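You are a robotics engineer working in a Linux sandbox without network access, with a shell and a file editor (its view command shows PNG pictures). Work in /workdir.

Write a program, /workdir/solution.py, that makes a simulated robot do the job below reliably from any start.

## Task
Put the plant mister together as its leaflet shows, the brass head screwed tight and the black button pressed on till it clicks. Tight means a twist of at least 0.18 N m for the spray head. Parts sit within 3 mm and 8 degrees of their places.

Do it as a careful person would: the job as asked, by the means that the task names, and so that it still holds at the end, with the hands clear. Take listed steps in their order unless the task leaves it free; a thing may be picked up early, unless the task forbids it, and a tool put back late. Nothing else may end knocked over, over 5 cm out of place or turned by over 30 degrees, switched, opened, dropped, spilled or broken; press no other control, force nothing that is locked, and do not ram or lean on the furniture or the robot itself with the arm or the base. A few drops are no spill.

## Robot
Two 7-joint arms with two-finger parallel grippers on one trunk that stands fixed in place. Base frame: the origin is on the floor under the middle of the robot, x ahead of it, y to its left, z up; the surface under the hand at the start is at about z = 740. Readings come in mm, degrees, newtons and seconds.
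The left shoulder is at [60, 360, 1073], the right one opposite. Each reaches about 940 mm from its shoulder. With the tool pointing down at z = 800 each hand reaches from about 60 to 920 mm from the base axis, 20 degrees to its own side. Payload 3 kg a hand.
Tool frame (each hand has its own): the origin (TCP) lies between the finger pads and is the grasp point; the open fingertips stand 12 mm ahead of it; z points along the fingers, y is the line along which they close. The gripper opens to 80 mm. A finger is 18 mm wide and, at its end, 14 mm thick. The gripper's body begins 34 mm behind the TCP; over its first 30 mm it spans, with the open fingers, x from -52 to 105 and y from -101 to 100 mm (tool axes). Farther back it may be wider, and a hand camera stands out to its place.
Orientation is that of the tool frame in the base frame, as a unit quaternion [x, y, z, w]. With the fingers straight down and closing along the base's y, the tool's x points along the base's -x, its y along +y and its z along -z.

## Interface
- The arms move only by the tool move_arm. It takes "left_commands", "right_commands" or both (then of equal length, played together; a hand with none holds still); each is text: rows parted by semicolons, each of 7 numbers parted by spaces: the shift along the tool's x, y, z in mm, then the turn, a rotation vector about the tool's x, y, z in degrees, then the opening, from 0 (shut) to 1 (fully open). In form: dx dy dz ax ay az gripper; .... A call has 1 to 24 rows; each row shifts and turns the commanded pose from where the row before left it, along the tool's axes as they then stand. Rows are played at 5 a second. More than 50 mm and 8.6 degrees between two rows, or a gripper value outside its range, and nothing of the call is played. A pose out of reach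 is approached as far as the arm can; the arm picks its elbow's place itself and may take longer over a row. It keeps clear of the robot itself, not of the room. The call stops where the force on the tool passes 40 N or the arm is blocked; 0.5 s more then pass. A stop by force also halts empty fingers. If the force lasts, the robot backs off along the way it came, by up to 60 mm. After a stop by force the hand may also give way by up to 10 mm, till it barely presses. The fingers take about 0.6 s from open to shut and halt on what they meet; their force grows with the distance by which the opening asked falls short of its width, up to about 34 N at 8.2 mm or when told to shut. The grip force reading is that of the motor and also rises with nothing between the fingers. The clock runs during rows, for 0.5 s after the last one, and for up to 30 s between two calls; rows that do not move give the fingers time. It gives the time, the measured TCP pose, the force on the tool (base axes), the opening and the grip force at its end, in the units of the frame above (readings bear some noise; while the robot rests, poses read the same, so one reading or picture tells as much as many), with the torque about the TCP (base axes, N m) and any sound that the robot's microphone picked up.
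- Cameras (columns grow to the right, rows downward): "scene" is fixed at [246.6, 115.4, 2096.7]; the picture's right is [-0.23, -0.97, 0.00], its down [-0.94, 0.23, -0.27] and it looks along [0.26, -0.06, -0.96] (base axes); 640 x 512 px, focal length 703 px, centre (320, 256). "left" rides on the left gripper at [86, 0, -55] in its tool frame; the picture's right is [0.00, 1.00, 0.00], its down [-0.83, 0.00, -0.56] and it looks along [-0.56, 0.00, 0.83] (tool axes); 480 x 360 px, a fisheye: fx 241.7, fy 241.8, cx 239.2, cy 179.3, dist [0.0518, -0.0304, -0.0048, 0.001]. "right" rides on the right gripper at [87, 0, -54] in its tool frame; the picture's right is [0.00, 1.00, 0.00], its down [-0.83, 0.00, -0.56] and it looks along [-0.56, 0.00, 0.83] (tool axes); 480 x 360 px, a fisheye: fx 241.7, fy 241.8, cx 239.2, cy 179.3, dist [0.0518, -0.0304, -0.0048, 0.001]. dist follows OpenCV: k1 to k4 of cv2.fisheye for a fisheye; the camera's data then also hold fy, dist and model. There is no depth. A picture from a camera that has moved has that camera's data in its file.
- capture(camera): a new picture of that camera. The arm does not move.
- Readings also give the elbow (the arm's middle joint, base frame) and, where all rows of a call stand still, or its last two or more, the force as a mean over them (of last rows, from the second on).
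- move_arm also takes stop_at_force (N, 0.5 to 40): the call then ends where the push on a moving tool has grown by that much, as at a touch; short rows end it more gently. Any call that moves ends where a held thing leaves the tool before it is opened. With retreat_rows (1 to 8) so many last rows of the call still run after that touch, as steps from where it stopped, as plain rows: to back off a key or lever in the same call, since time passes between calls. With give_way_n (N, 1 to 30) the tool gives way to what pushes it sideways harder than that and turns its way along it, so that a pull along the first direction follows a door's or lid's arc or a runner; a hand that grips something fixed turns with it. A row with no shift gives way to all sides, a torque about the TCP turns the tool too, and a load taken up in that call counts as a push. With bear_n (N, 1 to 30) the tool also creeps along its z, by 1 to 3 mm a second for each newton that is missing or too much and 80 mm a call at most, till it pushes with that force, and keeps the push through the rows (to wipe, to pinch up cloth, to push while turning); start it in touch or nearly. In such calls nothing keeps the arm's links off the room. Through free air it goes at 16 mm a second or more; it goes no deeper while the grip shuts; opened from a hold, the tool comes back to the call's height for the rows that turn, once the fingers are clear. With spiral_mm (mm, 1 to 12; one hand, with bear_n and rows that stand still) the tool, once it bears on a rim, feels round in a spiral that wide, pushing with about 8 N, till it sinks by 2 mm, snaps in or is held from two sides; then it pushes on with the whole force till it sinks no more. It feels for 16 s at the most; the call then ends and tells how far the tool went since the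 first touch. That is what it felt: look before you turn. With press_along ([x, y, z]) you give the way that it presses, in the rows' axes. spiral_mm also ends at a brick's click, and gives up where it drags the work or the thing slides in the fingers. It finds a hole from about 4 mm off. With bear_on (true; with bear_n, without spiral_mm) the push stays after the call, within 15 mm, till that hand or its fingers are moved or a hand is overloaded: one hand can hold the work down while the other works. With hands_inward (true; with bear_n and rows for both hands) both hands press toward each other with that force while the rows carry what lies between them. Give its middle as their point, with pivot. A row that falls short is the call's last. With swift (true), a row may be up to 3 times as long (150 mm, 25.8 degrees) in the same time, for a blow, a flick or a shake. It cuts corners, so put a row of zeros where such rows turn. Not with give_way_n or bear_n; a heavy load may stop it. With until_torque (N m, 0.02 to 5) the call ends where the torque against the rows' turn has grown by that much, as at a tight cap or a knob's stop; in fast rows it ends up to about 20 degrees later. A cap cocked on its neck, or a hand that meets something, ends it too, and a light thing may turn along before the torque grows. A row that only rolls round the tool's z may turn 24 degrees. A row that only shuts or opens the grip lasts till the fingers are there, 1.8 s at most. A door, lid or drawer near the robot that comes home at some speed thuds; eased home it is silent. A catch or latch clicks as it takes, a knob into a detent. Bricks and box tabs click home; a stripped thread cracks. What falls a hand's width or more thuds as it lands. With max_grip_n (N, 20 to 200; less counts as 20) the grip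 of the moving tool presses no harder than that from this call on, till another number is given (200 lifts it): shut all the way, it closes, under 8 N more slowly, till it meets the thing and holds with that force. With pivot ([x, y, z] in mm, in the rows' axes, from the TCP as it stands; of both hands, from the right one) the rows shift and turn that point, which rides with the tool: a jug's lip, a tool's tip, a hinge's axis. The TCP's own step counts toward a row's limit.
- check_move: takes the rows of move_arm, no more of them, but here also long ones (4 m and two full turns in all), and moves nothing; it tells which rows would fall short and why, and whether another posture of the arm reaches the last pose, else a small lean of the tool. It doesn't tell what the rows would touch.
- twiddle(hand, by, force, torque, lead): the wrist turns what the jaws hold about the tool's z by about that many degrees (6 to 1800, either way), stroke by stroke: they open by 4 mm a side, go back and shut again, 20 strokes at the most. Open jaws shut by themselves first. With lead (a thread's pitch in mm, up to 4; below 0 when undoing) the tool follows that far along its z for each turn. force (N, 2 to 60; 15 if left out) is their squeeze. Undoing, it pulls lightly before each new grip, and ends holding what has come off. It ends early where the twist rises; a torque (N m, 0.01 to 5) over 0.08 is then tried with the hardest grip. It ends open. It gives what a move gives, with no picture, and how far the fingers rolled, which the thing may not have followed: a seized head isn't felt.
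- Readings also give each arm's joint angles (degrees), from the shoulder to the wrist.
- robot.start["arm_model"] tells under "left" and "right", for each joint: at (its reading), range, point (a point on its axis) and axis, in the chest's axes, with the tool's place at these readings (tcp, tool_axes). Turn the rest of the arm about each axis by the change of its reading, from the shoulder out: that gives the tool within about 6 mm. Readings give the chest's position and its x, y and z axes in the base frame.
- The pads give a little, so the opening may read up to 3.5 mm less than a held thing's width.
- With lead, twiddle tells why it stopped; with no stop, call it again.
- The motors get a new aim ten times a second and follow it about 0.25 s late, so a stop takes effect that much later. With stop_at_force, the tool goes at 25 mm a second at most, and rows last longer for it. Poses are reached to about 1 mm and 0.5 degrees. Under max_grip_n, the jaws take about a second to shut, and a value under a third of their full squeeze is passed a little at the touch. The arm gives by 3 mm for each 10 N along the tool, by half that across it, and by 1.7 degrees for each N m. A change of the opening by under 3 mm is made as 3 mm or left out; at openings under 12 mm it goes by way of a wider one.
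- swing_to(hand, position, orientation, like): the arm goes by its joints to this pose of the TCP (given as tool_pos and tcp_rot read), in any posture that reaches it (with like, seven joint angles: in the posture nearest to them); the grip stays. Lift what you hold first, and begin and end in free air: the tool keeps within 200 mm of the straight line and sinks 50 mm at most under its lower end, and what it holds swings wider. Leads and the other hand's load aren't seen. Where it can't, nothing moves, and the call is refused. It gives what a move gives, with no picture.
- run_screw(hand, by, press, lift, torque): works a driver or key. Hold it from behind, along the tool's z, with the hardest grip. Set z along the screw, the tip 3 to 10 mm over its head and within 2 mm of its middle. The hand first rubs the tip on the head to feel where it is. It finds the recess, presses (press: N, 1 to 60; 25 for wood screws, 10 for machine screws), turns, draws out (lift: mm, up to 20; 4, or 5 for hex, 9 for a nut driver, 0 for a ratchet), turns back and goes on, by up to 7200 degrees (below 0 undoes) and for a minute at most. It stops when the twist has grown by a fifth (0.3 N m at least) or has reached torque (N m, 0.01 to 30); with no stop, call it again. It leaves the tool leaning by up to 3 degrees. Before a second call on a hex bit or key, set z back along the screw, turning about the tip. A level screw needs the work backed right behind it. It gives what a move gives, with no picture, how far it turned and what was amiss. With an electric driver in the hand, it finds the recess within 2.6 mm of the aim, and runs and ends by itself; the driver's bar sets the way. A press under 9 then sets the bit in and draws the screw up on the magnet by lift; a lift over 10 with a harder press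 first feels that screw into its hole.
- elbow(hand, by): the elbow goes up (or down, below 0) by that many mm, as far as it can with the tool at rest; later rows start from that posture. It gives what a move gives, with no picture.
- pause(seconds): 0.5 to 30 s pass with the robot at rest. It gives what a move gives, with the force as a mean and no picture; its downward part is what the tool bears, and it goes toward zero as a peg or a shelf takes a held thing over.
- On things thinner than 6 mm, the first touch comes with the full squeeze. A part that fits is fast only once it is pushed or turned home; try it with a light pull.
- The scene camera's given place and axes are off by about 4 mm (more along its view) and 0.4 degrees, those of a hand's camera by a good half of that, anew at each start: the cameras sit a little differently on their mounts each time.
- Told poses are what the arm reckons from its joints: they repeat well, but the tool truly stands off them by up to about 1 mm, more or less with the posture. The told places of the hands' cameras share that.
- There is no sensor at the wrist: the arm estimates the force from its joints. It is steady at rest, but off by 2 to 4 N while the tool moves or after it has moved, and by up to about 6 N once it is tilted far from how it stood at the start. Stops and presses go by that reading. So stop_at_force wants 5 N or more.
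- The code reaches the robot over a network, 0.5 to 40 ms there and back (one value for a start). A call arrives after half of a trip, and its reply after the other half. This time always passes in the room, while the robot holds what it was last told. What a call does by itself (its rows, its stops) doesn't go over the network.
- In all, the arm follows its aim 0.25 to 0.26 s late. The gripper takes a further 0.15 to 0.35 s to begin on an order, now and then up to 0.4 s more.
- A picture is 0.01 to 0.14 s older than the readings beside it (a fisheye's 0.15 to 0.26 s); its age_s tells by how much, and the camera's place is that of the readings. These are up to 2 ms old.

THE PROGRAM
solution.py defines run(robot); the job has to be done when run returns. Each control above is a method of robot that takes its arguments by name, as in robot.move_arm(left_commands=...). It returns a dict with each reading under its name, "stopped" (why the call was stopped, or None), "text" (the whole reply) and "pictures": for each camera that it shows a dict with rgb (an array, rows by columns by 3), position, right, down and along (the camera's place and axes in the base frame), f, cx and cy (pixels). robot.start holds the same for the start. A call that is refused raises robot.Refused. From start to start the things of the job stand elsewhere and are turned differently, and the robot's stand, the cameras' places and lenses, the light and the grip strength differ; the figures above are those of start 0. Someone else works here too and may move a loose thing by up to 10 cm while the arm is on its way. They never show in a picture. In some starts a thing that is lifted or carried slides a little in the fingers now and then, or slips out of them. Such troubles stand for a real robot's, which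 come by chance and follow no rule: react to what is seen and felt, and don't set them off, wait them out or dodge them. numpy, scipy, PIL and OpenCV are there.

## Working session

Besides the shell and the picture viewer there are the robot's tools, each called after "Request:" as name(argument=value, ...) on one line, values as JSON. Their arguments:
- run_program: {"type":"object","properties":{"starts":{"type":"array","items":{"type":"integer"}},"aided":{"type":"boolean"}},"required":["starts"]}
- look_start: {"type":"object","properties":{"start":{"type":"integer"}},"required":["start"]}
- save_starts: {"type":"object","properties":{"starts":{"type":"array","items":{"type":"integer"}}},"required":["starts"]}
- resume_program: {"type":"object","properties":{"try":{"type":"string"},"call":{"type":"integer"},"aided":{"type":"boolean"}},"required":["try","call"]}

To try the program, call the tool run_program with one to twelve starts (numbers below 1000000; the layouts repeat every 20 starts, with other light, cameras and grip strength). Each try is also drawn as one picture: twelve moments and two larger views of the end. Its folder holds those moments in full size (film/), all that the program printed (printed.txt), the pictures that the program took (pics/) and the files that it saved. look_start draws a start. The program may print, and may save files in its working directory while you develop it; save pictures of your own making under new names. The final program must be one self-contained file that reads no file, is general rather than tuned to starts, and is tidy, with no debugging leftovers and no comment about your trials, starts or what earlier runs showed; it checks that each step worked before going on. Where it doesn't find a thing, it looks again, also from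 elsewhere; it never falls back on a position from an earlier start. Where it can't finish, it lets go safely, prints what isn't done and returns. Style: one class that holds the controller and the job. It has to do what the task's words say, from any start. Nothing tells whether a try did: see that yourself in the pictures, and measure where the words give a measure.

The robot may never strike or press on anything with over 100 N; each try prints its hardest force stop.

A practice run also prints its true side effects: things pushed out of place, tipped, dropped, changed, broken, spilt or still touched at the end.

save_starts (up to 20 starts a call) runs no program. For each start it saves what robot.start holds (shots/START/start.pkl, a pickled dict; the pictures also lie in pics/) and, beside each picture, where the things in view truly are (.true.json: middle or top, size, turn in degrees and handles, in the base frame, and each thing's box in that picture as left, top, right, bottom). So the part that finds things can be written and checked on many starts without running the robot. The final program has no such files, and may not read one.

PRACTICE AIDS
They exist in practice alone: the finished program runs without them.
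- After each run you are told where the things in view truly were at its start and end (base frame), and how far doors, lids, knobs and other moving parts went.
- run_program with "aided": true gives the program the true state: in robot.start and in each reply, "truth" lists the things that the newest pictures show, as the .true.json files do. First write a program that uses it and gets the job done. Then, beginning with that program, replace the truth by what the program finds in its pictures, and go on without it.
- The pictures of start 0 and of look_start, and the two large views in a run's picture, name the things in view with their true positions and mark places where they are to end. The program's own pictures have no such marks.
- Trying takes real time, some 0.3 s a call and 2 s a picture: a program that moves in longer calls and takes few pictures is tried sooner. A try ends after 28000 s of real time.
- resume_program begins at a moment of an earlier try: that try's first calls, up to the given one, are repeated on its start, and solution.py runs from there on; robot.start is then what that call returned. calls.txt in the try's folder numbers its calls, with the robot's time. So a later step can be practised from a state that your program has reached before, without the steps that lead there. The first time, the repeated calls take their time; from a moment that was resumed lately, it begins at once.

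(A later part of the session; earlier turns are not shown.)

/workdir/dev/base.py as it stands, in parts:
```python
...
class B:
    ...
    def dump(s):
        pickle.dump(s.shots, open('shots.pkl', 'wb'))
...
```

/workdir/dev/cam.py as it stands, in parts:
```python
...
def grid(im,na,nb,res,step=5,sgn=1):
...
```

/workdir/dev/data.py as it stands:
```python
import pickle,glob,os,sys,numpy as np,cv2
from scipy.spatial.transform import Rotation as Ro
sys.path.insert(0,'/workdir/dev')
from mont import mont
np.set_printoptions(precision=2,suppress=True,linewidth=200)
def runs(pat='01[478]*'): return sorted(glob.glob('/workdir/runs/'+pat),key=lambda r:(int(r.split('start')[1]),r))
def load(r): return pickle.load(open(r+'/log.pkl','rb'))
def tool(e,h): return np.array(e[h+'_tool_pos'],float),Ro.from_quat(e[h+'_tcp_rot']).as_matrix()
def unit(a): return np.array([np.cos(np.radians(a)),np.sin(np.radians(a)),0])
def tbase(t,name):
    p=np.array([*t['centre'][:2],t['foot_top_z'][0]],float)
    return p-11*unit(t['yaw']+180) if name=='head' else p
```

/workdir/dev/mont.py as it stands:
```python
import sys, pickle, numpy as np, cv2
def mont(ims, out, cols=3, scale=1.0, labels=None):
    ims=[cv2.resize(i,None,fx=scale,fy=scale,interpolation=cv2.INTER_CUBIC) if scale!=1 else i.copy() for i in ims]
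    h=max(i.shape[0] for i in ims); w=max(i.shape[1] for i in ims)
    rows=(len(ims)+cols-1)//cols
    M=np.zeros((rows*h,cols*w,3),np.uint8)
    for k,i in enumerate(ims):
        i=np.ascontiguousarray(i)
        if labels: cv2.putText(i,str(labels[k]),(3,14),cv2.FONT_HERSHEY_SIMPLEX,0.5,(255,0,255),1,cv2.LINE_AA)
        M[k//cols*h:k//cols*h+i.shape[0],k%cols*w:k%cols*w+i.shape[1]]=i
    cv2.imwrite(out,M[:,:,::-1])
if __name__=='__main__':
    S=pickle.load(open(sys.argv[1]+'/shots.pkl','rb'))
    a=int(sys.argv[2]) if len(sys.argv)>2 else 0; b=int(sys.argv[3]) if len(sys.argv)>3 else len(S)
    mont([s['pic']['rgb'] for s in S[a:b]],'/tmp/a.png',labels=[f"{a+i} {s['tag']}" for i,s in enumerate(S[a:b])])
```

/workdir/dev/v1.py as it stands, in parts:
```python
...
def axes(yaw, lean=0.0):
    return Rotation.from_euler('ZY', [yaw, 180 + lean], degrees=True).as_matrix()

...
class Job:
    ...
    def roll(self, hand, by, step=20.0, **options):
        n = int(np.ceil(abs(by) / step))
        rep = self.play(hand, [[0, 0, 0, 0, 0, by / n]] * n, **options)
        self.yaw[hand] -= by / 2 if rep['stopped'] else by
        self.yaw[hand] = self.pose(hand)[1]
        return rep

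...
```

View /tmp/a.png

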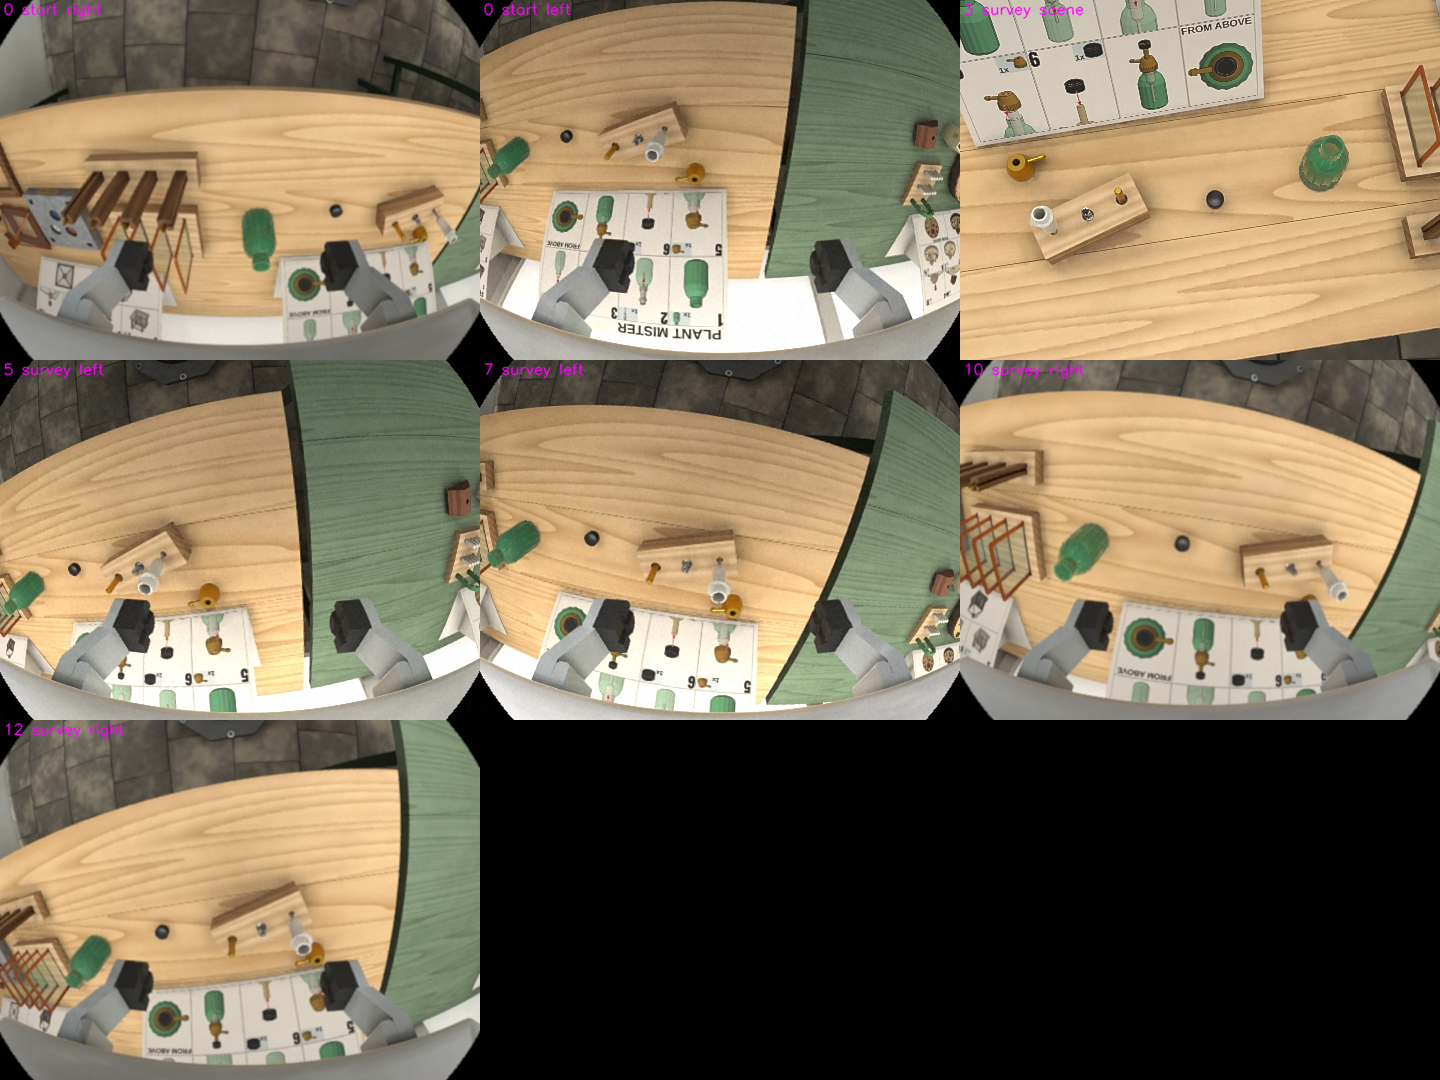

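View /tmp/b.png

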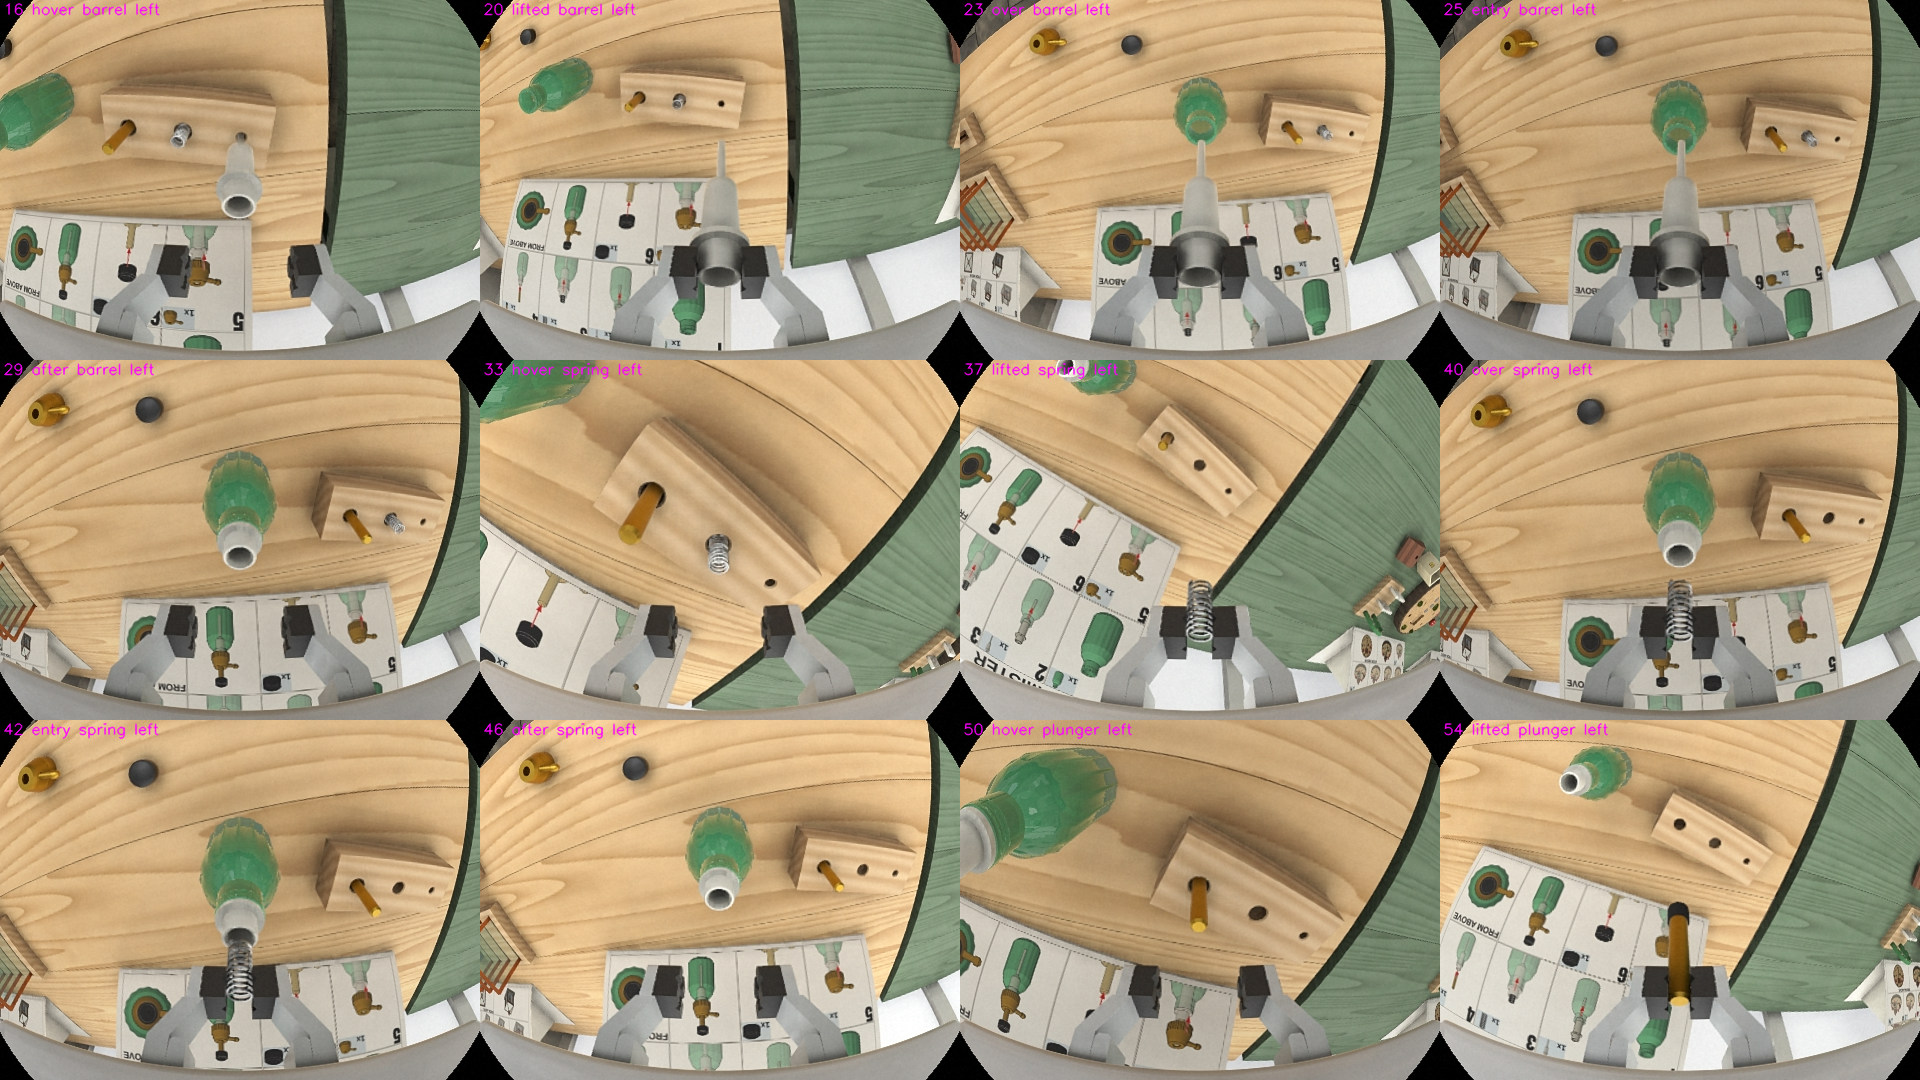

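View /tmp/c.png

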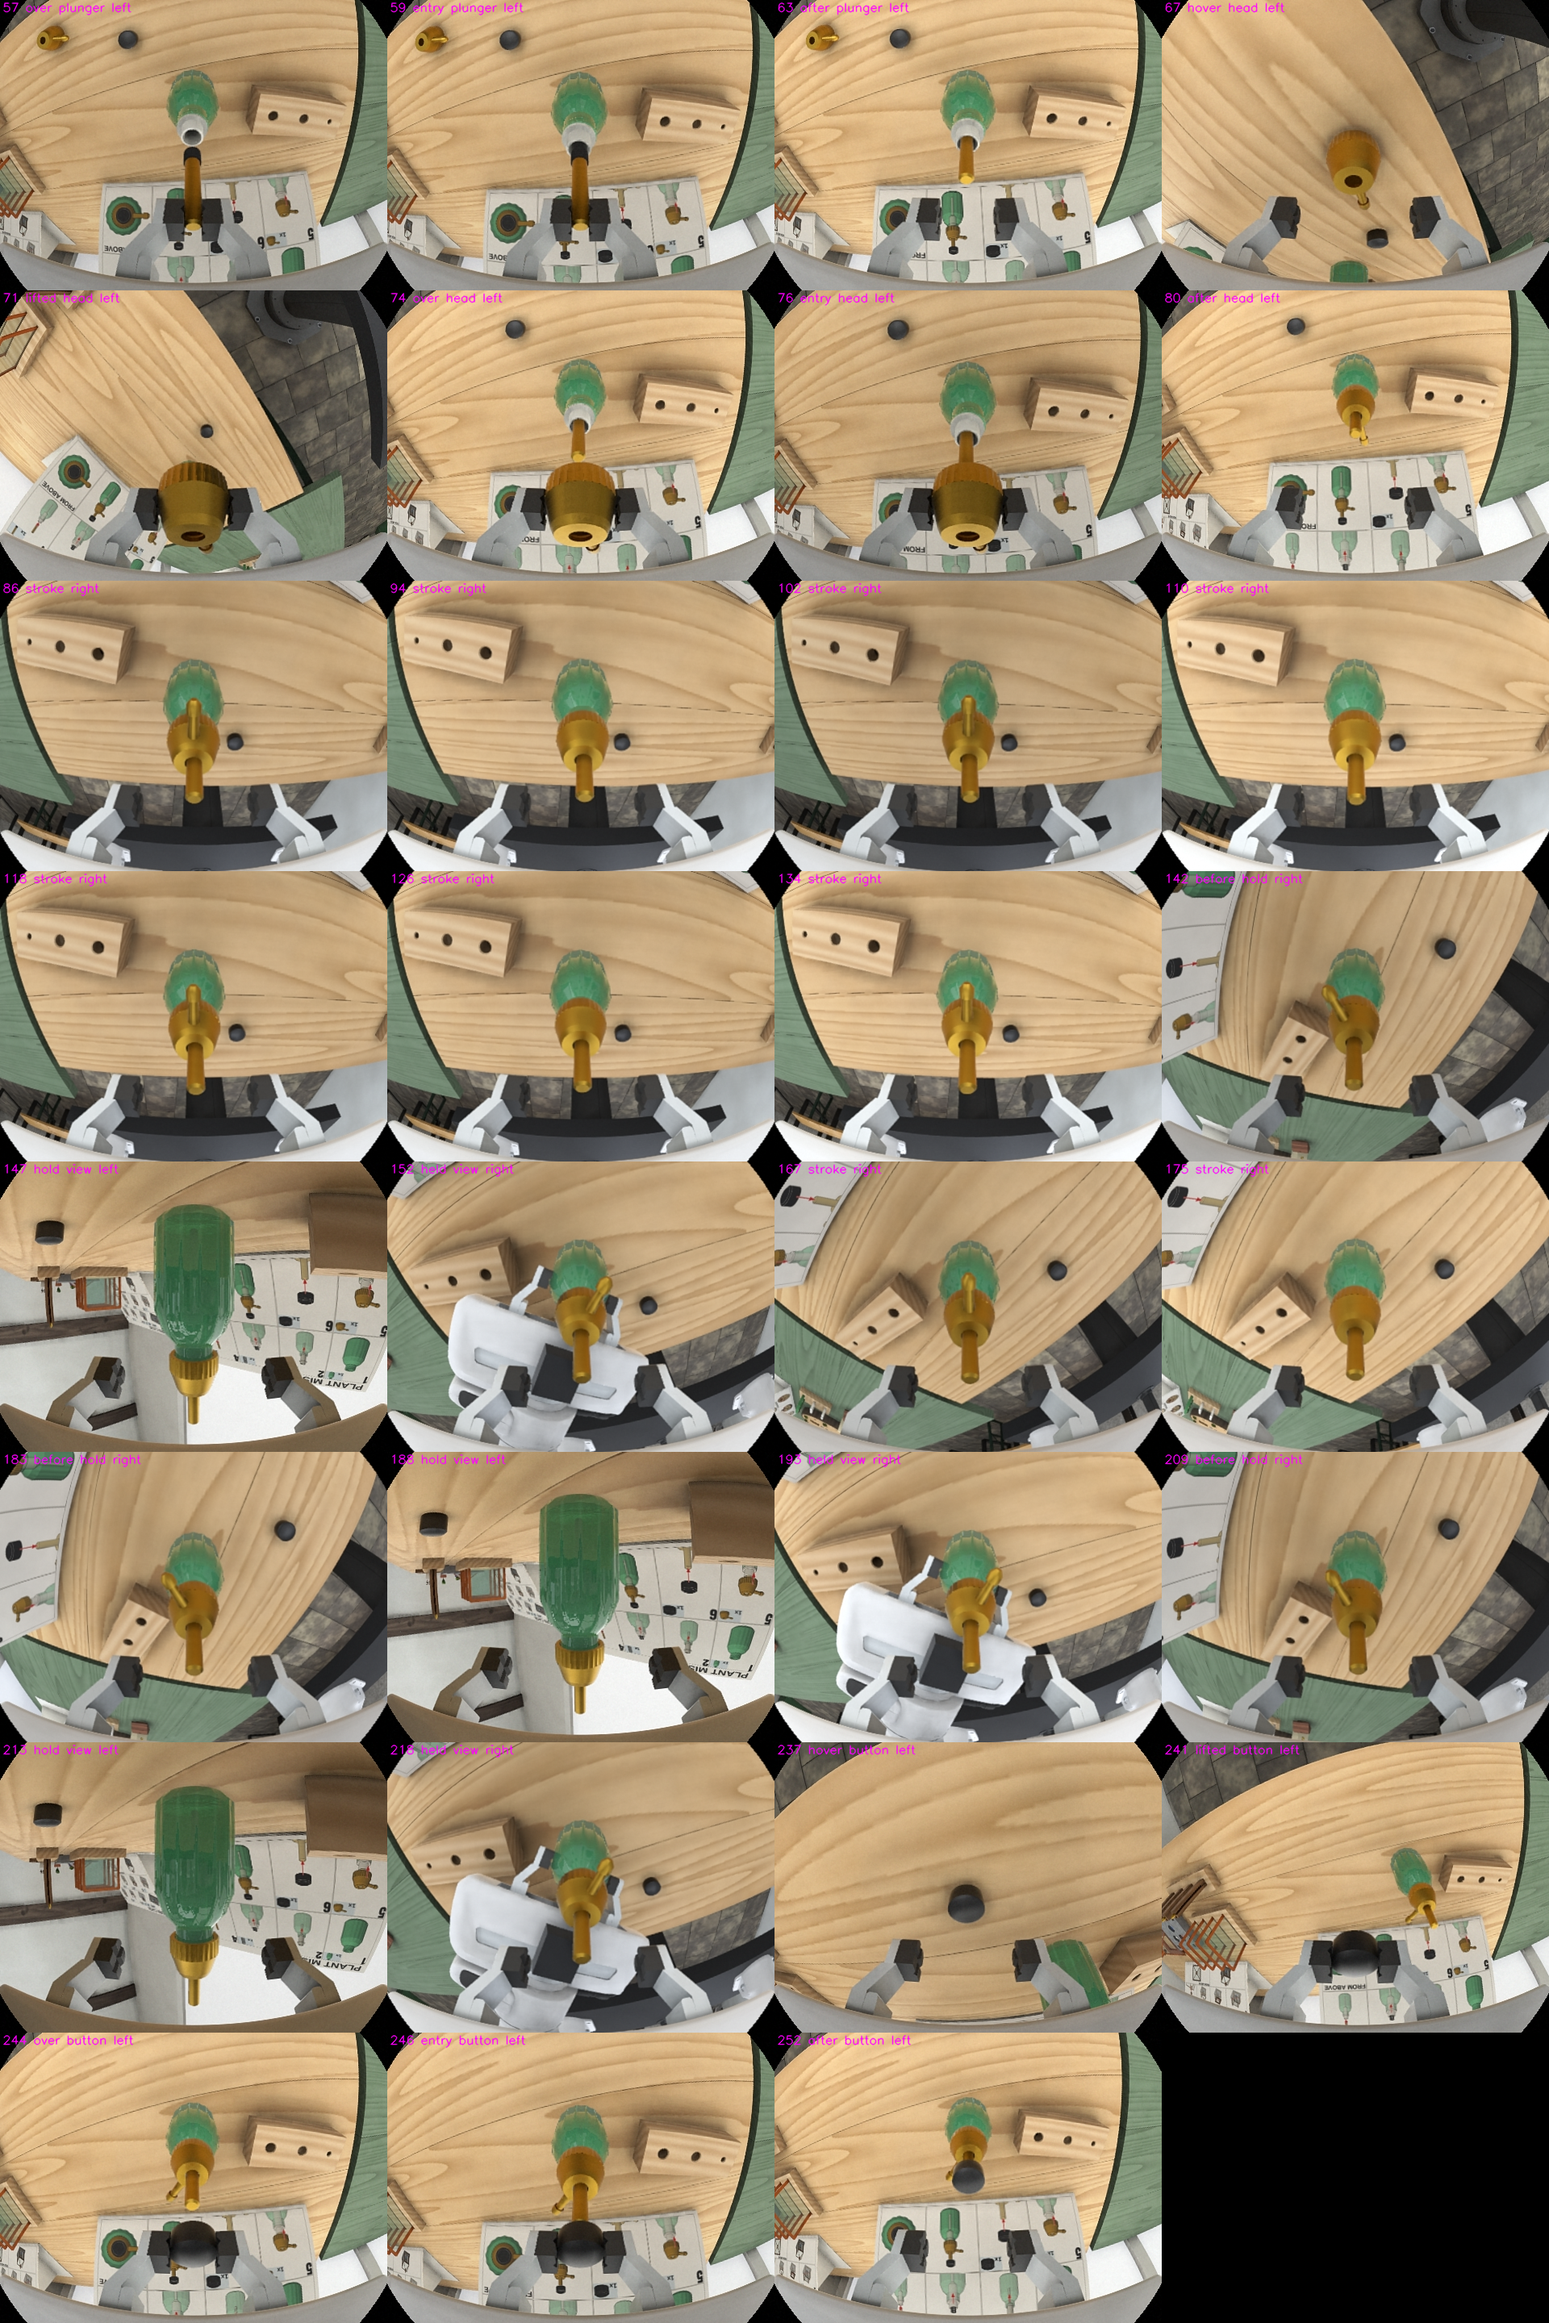

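```bash
mkdir -p /workdir/dev && cd /workdir/dev && cat > see.py <<'E'
from types import SimpleNamespace

import cv2
import numpy as np
from scipy import ndimage
from scipy.spatial.transform import Rotation

TABLE = 740.0
UP = np.array([0.0, 0.0, 1.0])
GREEN, BRASS, GREY, BLACK, HOLE = range(5)
PARTS = {
    'bottle': SimpleNamespace(tint=GREEN, bore=0, profile=[(0, 27), (3, 29), (72, 29), (84, 25), (97, 13.5), (115, 13.5)]),
    'barrel': SimpleNamespace(tint=GREY, bore=7, profile=[(0, 3), (50, 3), (55, 9), (105, 9), (105, 13.5), (108, 13.5), (108, 9), (122, 9)]),
    'spring': SimpleNamespace(tint=GREY, bore=0, profile=[(0, 6), (32, 6)]),
    'plunger': SimpleNamespace(tint=BRASS, bore=0, profile=[(0, 4.5), (62, 4.5)]),
    'head': SimpleNamespace(tint=BRASS, bore=5.3, profile=[(0, 18.5), (11, 18.5), (11, 17.5), (29, 14), (32, 12)]),
    'button': SimpleNamespace(tint=BLACK, bore=0, profile=[(0, 12.5), (15, 12.5)]),
}


def unit(angle):
    return np.array([np.cos(np.radians(angle)), np.sin(np.radians(angle)), 0.0])


def wrap(angle, period=360):
    return (angle + period / 2) % period - period / 2


def ramp(value, low, high):
    return np.clip((value - low) / (high - low), 0, 1)


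def lattice(*ranges):
    return np.stack(np.meshgrid(*ranges, indexing='ij'), -1)


def climb(score, start, spread, rounds):
    rng = np.random.default_rng(0)
    best, spread = np.array(start, float), np.array(spread, float)
    for count in [800] + [150] * rounds:
        trials = best + rng.uniform(-1, 1, (count, len(best))) * spread
        trials[0] = best
        scores = score(trials)
        best, spread = trials[scores.argmax()], spread / 2
    return best, scores.max()


def project(view, points):
    q = (points - view.eye) @ view.axes.T
    radius = np.hypot(q[..., 0], q[..., 1]) + 1e-9
    angle = np.arctan2(radius, q[..., 2])
    return q[..., :2] * (angle * np.polyval(view.lens, angle ** 2) / radius)[..., None] * view.focal + view.centre


def sample(image, pixels):
    flat = pixels.reshape(-1, pixels.shape[-2], 2).astype(np.float32)
    return cv2.remap(image, flat, None, cv2.INTER_LINEAR).reshape(pixels.shape[:-1] + image.shape[2:])


def slices(name, base, turn=np.eye(3)):
    part = PARTS[name]
    circle = np.array([unit(a) for a in range(0, 360, 12)])
    steps = np.array(part.profile, float)
    pieces = []
    for low, high in zip(steps, steps[1:]):
        rings = [radius * circle + height * UP for height, radius in np.linspace(low, high, int((high - low)[0] / 4) + 2)]
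        pieces += [(np.vstack(pair), part.tint) for pair in zip(rings, rings[1:])]
    if part.bore:
        pieces.append((part.bore * circle + (steps[-1, 0] + 0.1) * UP, HOLE))
    return [(base + points @ turn.T, tint) for points, tint in pieces]


def paint(view, pieces, scale=1):
    canvas = np.full(np.array(view.rgb.shape[:2]) * scale, 255, np.uint8)
    hulls = []
    for points, tint in sorted(pieces, key=lambda piece: -np.linalg.norm(piece[0].mean(0) - view.eye)):
        pixels = project(view, points)
        order = cv2.convexHull(pixels.astype(np.float32), returnPoints=False)[:, 0]
        cv2.fillConvexPoly(canvas, np.round(pixels[order] * scale * 16).astype(np.int32), tint, shift=4)
        hulls.append((points[order], pixels[order], tint))
    return canvas, hulls


def outline(view, pieces, floor):
    canvas, hulls = paint(view, pieces, 4)
    rows = []
    for points, pixels, tint in hulls:
        side = np.roll(pixels, -1, 0) - pixels
        rows.append(np.c_[(points + np.roll(points, -1, 0)) / 2, side[:, 1], -side[:, 0], np.full(len(side), tint)])
    rows = np.concatenate(rows)
    weight = np.linalg.norm(rows[:, 3:5], axis=1) + 1e-9
    points, normal, tint = rows[:, :3], rows[:, 3:5] / weight[:, None], rows[:, 5]
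    pixels = project(view, points)
    inner, outer = (sample(canvas, 4 * (pixels + d * normal)) for d in (-0.6, 0.6))
    keep = (inner == tint) & (outer != tint) & ((outer == 255) | (tint == HOLE)) & (points[:, 2] > floor)
    return SimpleNamespace(points=points[keep], normal=normal[keep], tint=tint[keep].astype(int), weight=weight[keep])


def contrast(view, edge, shifts, gaps, colour=0.0):
    pixels = project(view, edge.points + shifts[:, None])
    steps = np.zeros(pixels.shape[:2])
    for gap in gaps:
        for tint in set(edge.tint):
            k = edge.tint == tint
            steps[:, k] += sample(view.tints[tint], pixels[:, k] - gap * edge.normal[k]) - sample(view.tints[tint], pixels[:, k] + gap * edge.normal[k])
        if colour:
            steps += colour * np.minimum(np.linalg.norm(sample(view.log, pixels - gap * edge.normal) - sample(view.log, pixels + gap * edge.normal), axis=-1), 1)
    weight = edge.weight * sample(view.open, pixels) * np.where(edge.tint == HOLE, 2, 1)
    return (steps * weight).sum(1) / len(gaps), weight.sum(1)


def fit(views, name, base, spread, floor=0.0, colour=1.0, turn=np.eye(3)):
    spread = np.array(spread, float)
    for gaps, rounds, col in (((2, 5), 2, 0), ((0.8, 1.6), 4, colour)):
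        edges = [outline(view, slices(name, base, turn), floor) for view in views]
        pairs = [(view, edge) for view, edge in zip(views, edges) if len(edge.weight)]
        if not pairs:
            return base, 0.0
        total = sum((edge.weight * np.where(edge.tint == HOLE, 2, 1)).sum() for _, edge in pairs)

        def score(shifts, gaps=gaps, col=col):
            found, seen = np.sum([contrast(view, edge, shifts, gaps, col) for view, edge in pairs], 0)
            return found / np.maximum(seen, total / 2)
        shift, _ = climb(score, [0, 0, 0], spread, rounds)
        base, spread = base + shift, np.minimum(spread, 3)
    return base, score(shift[None], (2, 3), 0)[0]


def camera(picture, offset):
    u, _, v = np.linalg.svd([picture['right'], picture['down'], picture['along']])
    return SimpleNamespace(rgb=picture['rgb'], eye=np.array(picture['position']) + offset, axes=u @ v, lens=[*picture['dist'][::-1], 1],
                           focal=np.array([picture['f'], picture['fy']]), centre=np.array([picture['cx'], picture['cy']]))


def calibrate(picture, tcp, turn, width, t=8.8, x0=9.4, zb=-5.8):
    view = camera(picture, 0)
    grey = cv2.GaussianBlur(view.rgb.mean(2).astype(np.float32), (0, 0), 0.7)
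    seam = [(x0, width / 2 + t, zb + d) for d in range(2, 16, 2)] + [(x0 - d, width / 2 + t, zb) for d in range(2, 16, 2)]
    seam = np.r_[seam, np.multiply(seam, [1, -1, 1])]
    outward = np.sign(seam) * [0, 1, 0]

    def step(offsets, gap):
        finger, pad = (sample(grey, project(view, tcp + (seam + d * outward - offsets[:, None]) @ turn.T)) for d in (gap, -gap))
        return (finger - pad).mean(1)
    rough, _ = climb(lambda offsets: step(offsets, 2.0), [0, 0, 0], [9, 9, 9], 4)
    offset, _ = climb(lambda offsets: step(offsets, 0.5), rough, [2, 2, 2], 6)
    wood = np.median(sample(view.rgb, project(view, lattice(range(450, 700, 10), range(-200, 150, 10), [TABLE]).reshape(-1, 3))), 0)
    return offset, wood


def make_view(picture, tcp, turn, width, offset, wood, held=()):
    view = camera(picture, turn @ offset)
    view.log = np.log((cv2.GaussianBlur(view.rgb.astype(np.float32), (0, 0), 0.7) + 8) / (wood + 8)).astype(np.float32)
    red, light, blue = view.log.transpose(2, 0, 1)
    green, blue = light - red, blue - (red + light) / 2
    grey = ramp(blue, 0.05, 0.2) * ramp(green, 0.36, 0.24)
    view.tints = [ramp(green, 0.1, 0.35), ramp(-blue, 0.1, 0.55), grey, grey * ramp(-light, 0.2, 0.7), ramp(-light, 0.1, 1.5)]
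    view.wood = ramp(abs(green), 0.13, 0.09) * ramp(abs(blue + 0.03), 0.18, 0.13)
    boxes = [lattice((-11, 11), side * (width / 2 + np.array(ys)), zs) for side in (1, -1) for ys, zs in (((0, 17), (-12, 13)), ((5, 30), (-24, 0)), ((12, 42), (-36, -16)))]
    boxes += [lattice((-20, 26), (y, y + 20), (-35, -36)) for y in range(-100, 100, 20)]
    pieces = [(tcp + box.reshape(-1, 3) @ turn.T, 0) for box in boxes] + list(held)
    free = (paint(view, pieces)[0] == 255) & (np.hypot(*np.ogrid[-180:180, -240:240]) < 250)
    view.open = ndimage.binary_erosion(free, iterations=3).astype(np.float32)
    return view
E
cat > t1.py <<'E'
from data import *
from see import *
def views_of(L):
    cal={h:calibrate(L[0]['pictures'][h],*tool(L[0],h),L[0][h+'_width']) for h in ('left','right')}
    def mk(e,h,held=()): return make_view(e['pictures'][h],*tool(e,h),e[h+'_width'],*cal[h],held)
    return mk,cal
def overlay(v,pieces,floor=0,r=70,z=4):
    ed=outline(v,pieces,floor); px=project(v,ed.points); c=px.mean(0).astype(int)
    im=v.rgb.copy(); im[v.open<0.5]=im[v.open<0.5]*0.6+np.array([0,0,100])
    im=cv2.copyMakeBorder(im,200,200,200,200,0)[200+c[1]-r:200+c[1]+r,200+c[0]-r:200+c[0]+r]
    im=cv2.resize(im,None,fx=z,fy=z,interpolation=cv2.INTER_CUBIC)
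    for p in px:
        cv2.circle(im,tuple(np.round((p-c+r+0.5)*z-0.5).astype(int).tolist()),1,(255,0,255),-1)
    return im
if __name__=='__main__':
    import time
    L=load('/workdir/runs/018_start8'); mk,cal=views_of(L); print(cal); ims=[]
    for n,name,fl in ((16,'barrel',785),(23,'bottle',0),(29,'barrel',856),(33,'spring',785),(50,'plunger',785),(63,'plunger',875),(67,'head',0),(86,'head',0),(237,'button',0),(252,'button',0),(147,'head',0),(147,'bottle',0)):
        e=L[n]; h=list(e['pictures'])[0]; t0=time.time(); v=mk(e,h); b=tbase(e['truth'][name],name)
        p,s=fit([v],name,b+[4,-4,0],[15,15,0],fl); print(n,name,(p-b)@tool(e,h)[1],round(s,2),round(time.time()-t0,2))
        ims.append(overlay(v,slices(name,p),fl,*((100,2.4) if n==147 else (60,4))))
    mont(ims,'/tmp/a.png',cols=4)
E
python t1.py
```

```text
{'left': (array([ 0.21,  0.39, -0.12]), array([218., 179., 128.])), 'right': (array([ 3.2 , -0.25,  2.  ]), array([227., 191., 144.]))}
16 barrel [-1.9  -1.13  0.01] 0.48 0.09
23 bottle [-1.2  -0.02  0.01] 0.75 0.08
29 barrel [-0.53  1.01  0.  ] 0.62 0.04
33 spring [ 3.95 -1.16 -0.  ] 0.64 0.03
50 plunger [ 1.88 -0.71  0.01] 0.98 0.05
63 plunger [3.6  0.59 0.01] 0.99 0.04
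67 head [-0.86 -1.58 -0.  ] 0.86 0.05
86 head [-0.14  0.79 -0.01] 0.72 0.05
237 button [-3.71 -0.58 -0.03] 0.41 0.03
252 button [-6.2   0.75  0.01] 0.6 0.03
147 head [-0.    0.15  0.  ] 0.4 0.04
147 bottle [-3.7  -0.76  6.98] 0.46 0.07
```

View /tmp/a.png

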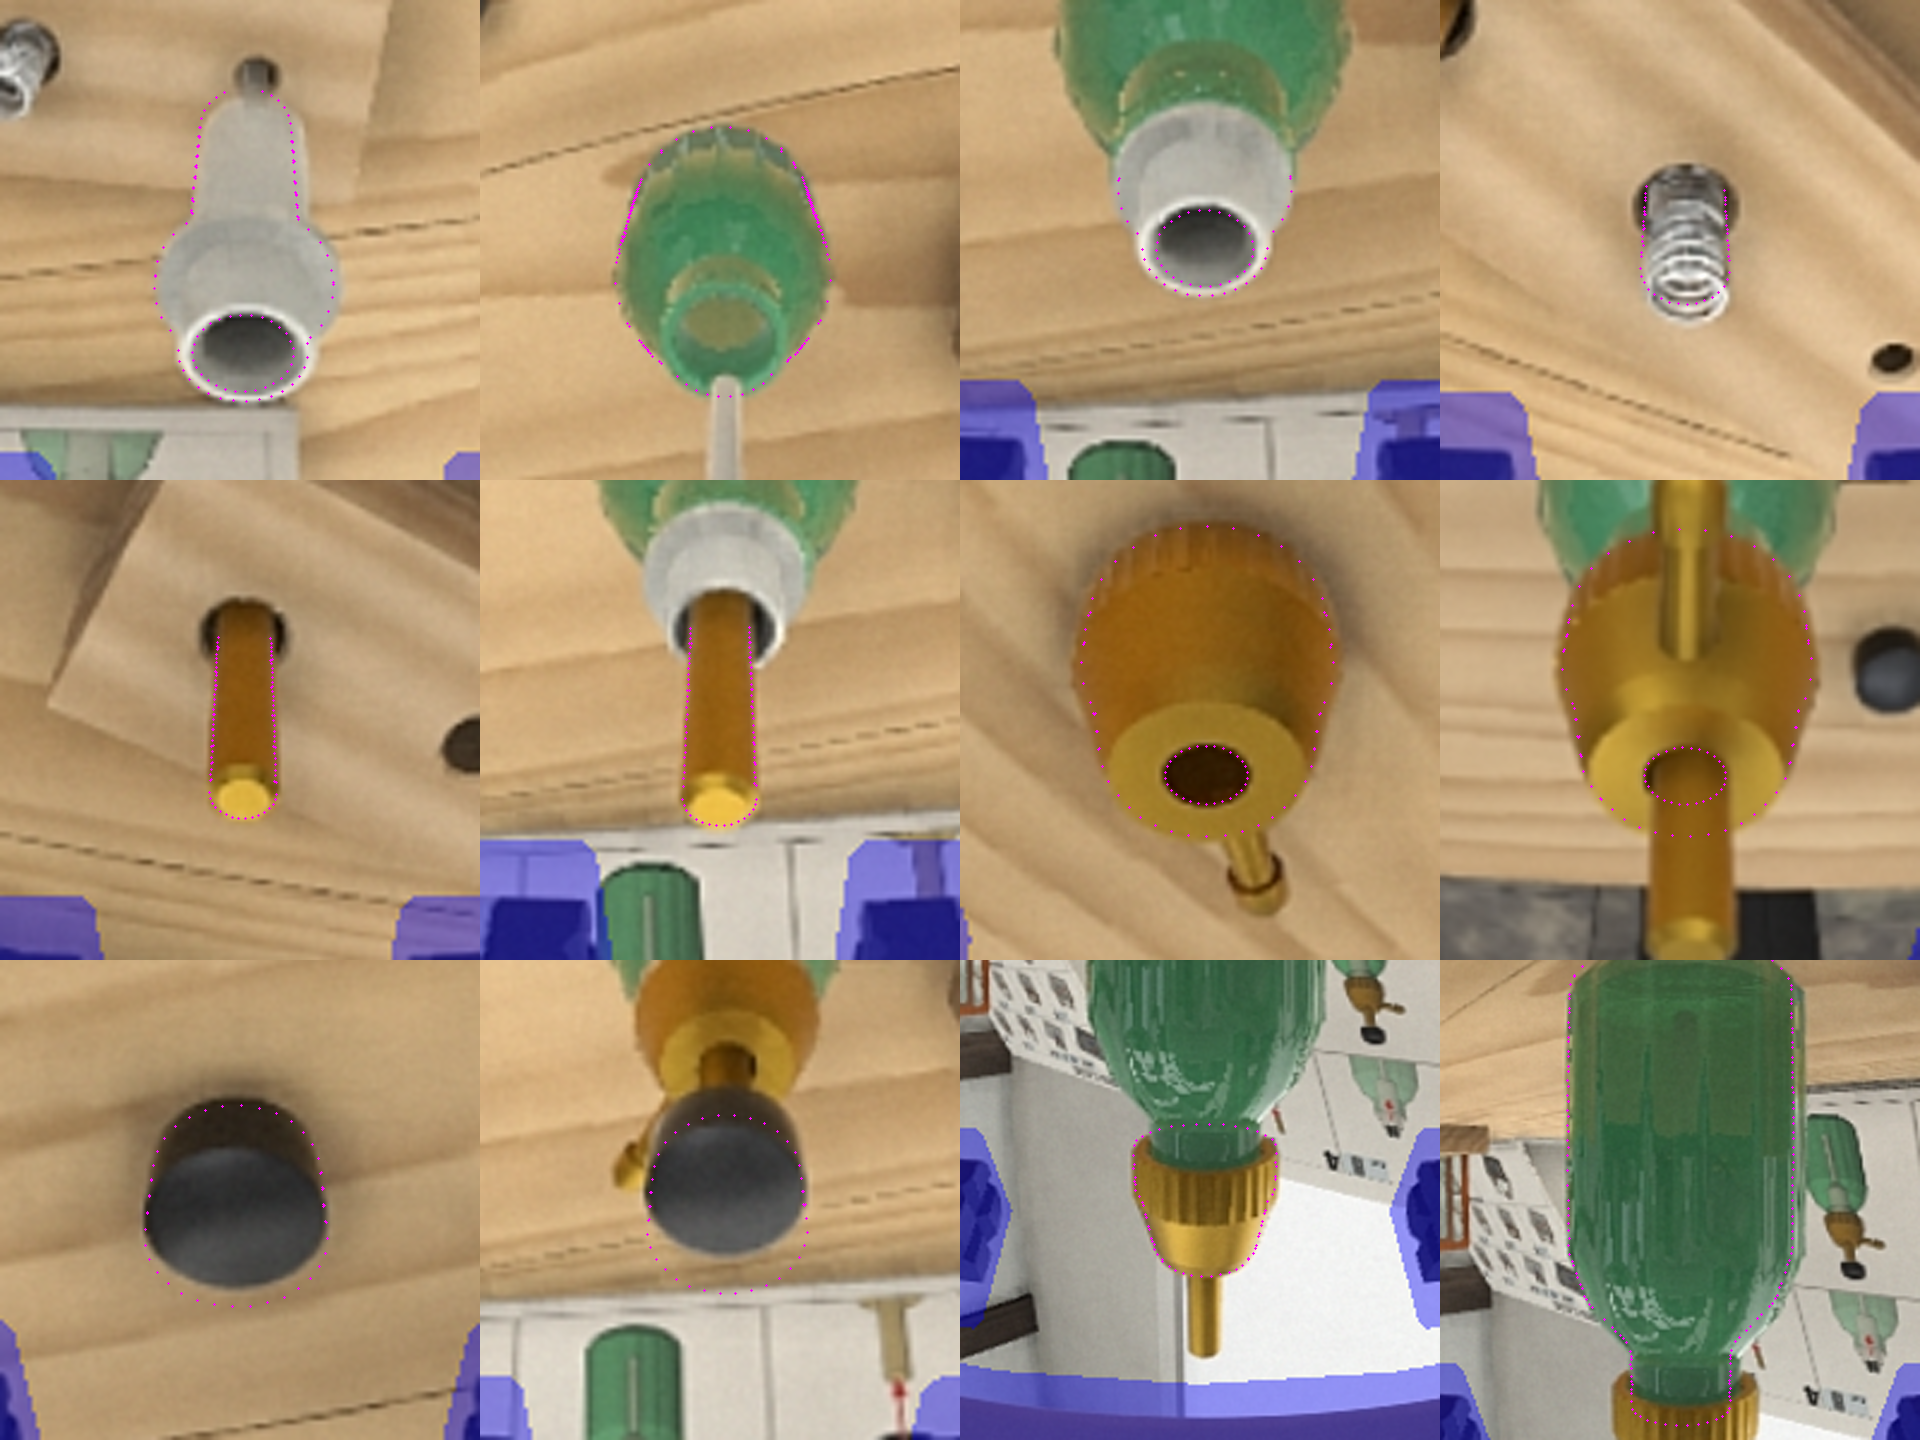

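```bash
cd /workdir/dev && python - <<'E'
import re
s=open('see.py').read()
s=s.replace("""    return SimpleNamespace(points=points[keep], normal=normal[keep], tint=tint[keep].astype(int), weight=weight[keep])""",
"""    points, normal, tint, weight = points[keep], normal[keep], tint[keep].astype(int), weight[keep]
    sector = tint * 8 + np.round(np.arctan2(*normal.T) * 4 / np.pi).astype(int) % 8
    return SimpleNamespace(points=points, normal=normal, tint=tint, weight=weight / (np.bincount(sector, weight)[sector] + 4))""")
s=s.replace(" * np.where(edge.tint == HOLE, 2, 1)\n    return","\n    return").replace("sum((edge.weight * np.where(edge.tint == HOLE, 2, 1)).sum() for","sum(edge.weight.sum() for")
s=s.replace("grey * ramp(-light, 0.2, 0.7)","ramp(-light, 0.25, 0.85) * ramp(blue, -0.4, -0.2) * ramp(green, 0.36, 0.24)")
open('see.py','w').write(s)
E
cat > prep.py <<'E'
# cache of light-weight cases: (run, n, tag, hand, view args)
from t1 import *
C=[]
for r in runs():
    L=load(r); mk,cal=views_of(L)
    for e in L:
        if e['pictures']:
            for h,p in e['pictures'].items():
                if h!='scene': C.append(dict(run=r.split('/')[-1],n=e['n'],tag=e['tag'],hand=h,pic=p,tool=tool(e,h),width=e[h+'_width'],cal=cal[h],truth=e['truth']))
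pickle.dump(C,open('/tmp/cases.pkl','wb')); print(len(C))
E
python prep.py
cat > t2.py <<'E'
from t1 import *
import see
C=pickle.load(open('/tmp/cases.pkl','rb'))
def V(c,held=()): return make_view(c['pic'],*c['tool'],c['width'],*c['cal'],held)
def cases(tags,name): return [c for c in C if c['tag'] in tags and name in c['truth']]
if __name__=='__main__':
  # mean picture on the plane through the axis that faces the camera
  ims=[]
  for tags,name,fl,w,z0,z1,res in ((['hold view'],'bottle',0,40,-15,185,0.25),(['hover barrel'],'barrel',785,20,20,140,0.15),(['hover button'],'button',0,20,-25,35,0.1),(['hover plunger'],'plunger',785,15,10,75,0.1),(['hover spring'],'spring',785,15,0,50,0.1)):
    A=[]
    for c in cases(tags,name):
        v=V(c); b=tbase(c['truth'][name],name)
        if name=='bottle': p,s=fit([v],'head',tbase(c['truth']['head'],'head'),[0,0,0]); p=b
        else: p,s=fit([v],name,b,[5,5,0],fl)
        d=p-v.eye; d[2]=0; d/=np.linalg.norm(d); a=np.cross(d,UP)
        G=lattice(np.arange(z1,z0,-res),np.arange(-w,w,res)); P=p+G[...,:1]*UP+G[...,1:]*a
        A.append(sample(v.rgb.astype(np.float32),project(v,P)))
    from cam import grid
    ims.append(grid(np.mean(A,0).astype(np.uint8),(-w,w),(-z1,-z0),res,sgn=-1,step=5 if res<0.2 else 10)); print(len(A))
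  mont(ims,'/tmp/a.png',cols=5)
E
python t2.py
```

```text
736
15
19
9
19
19
```

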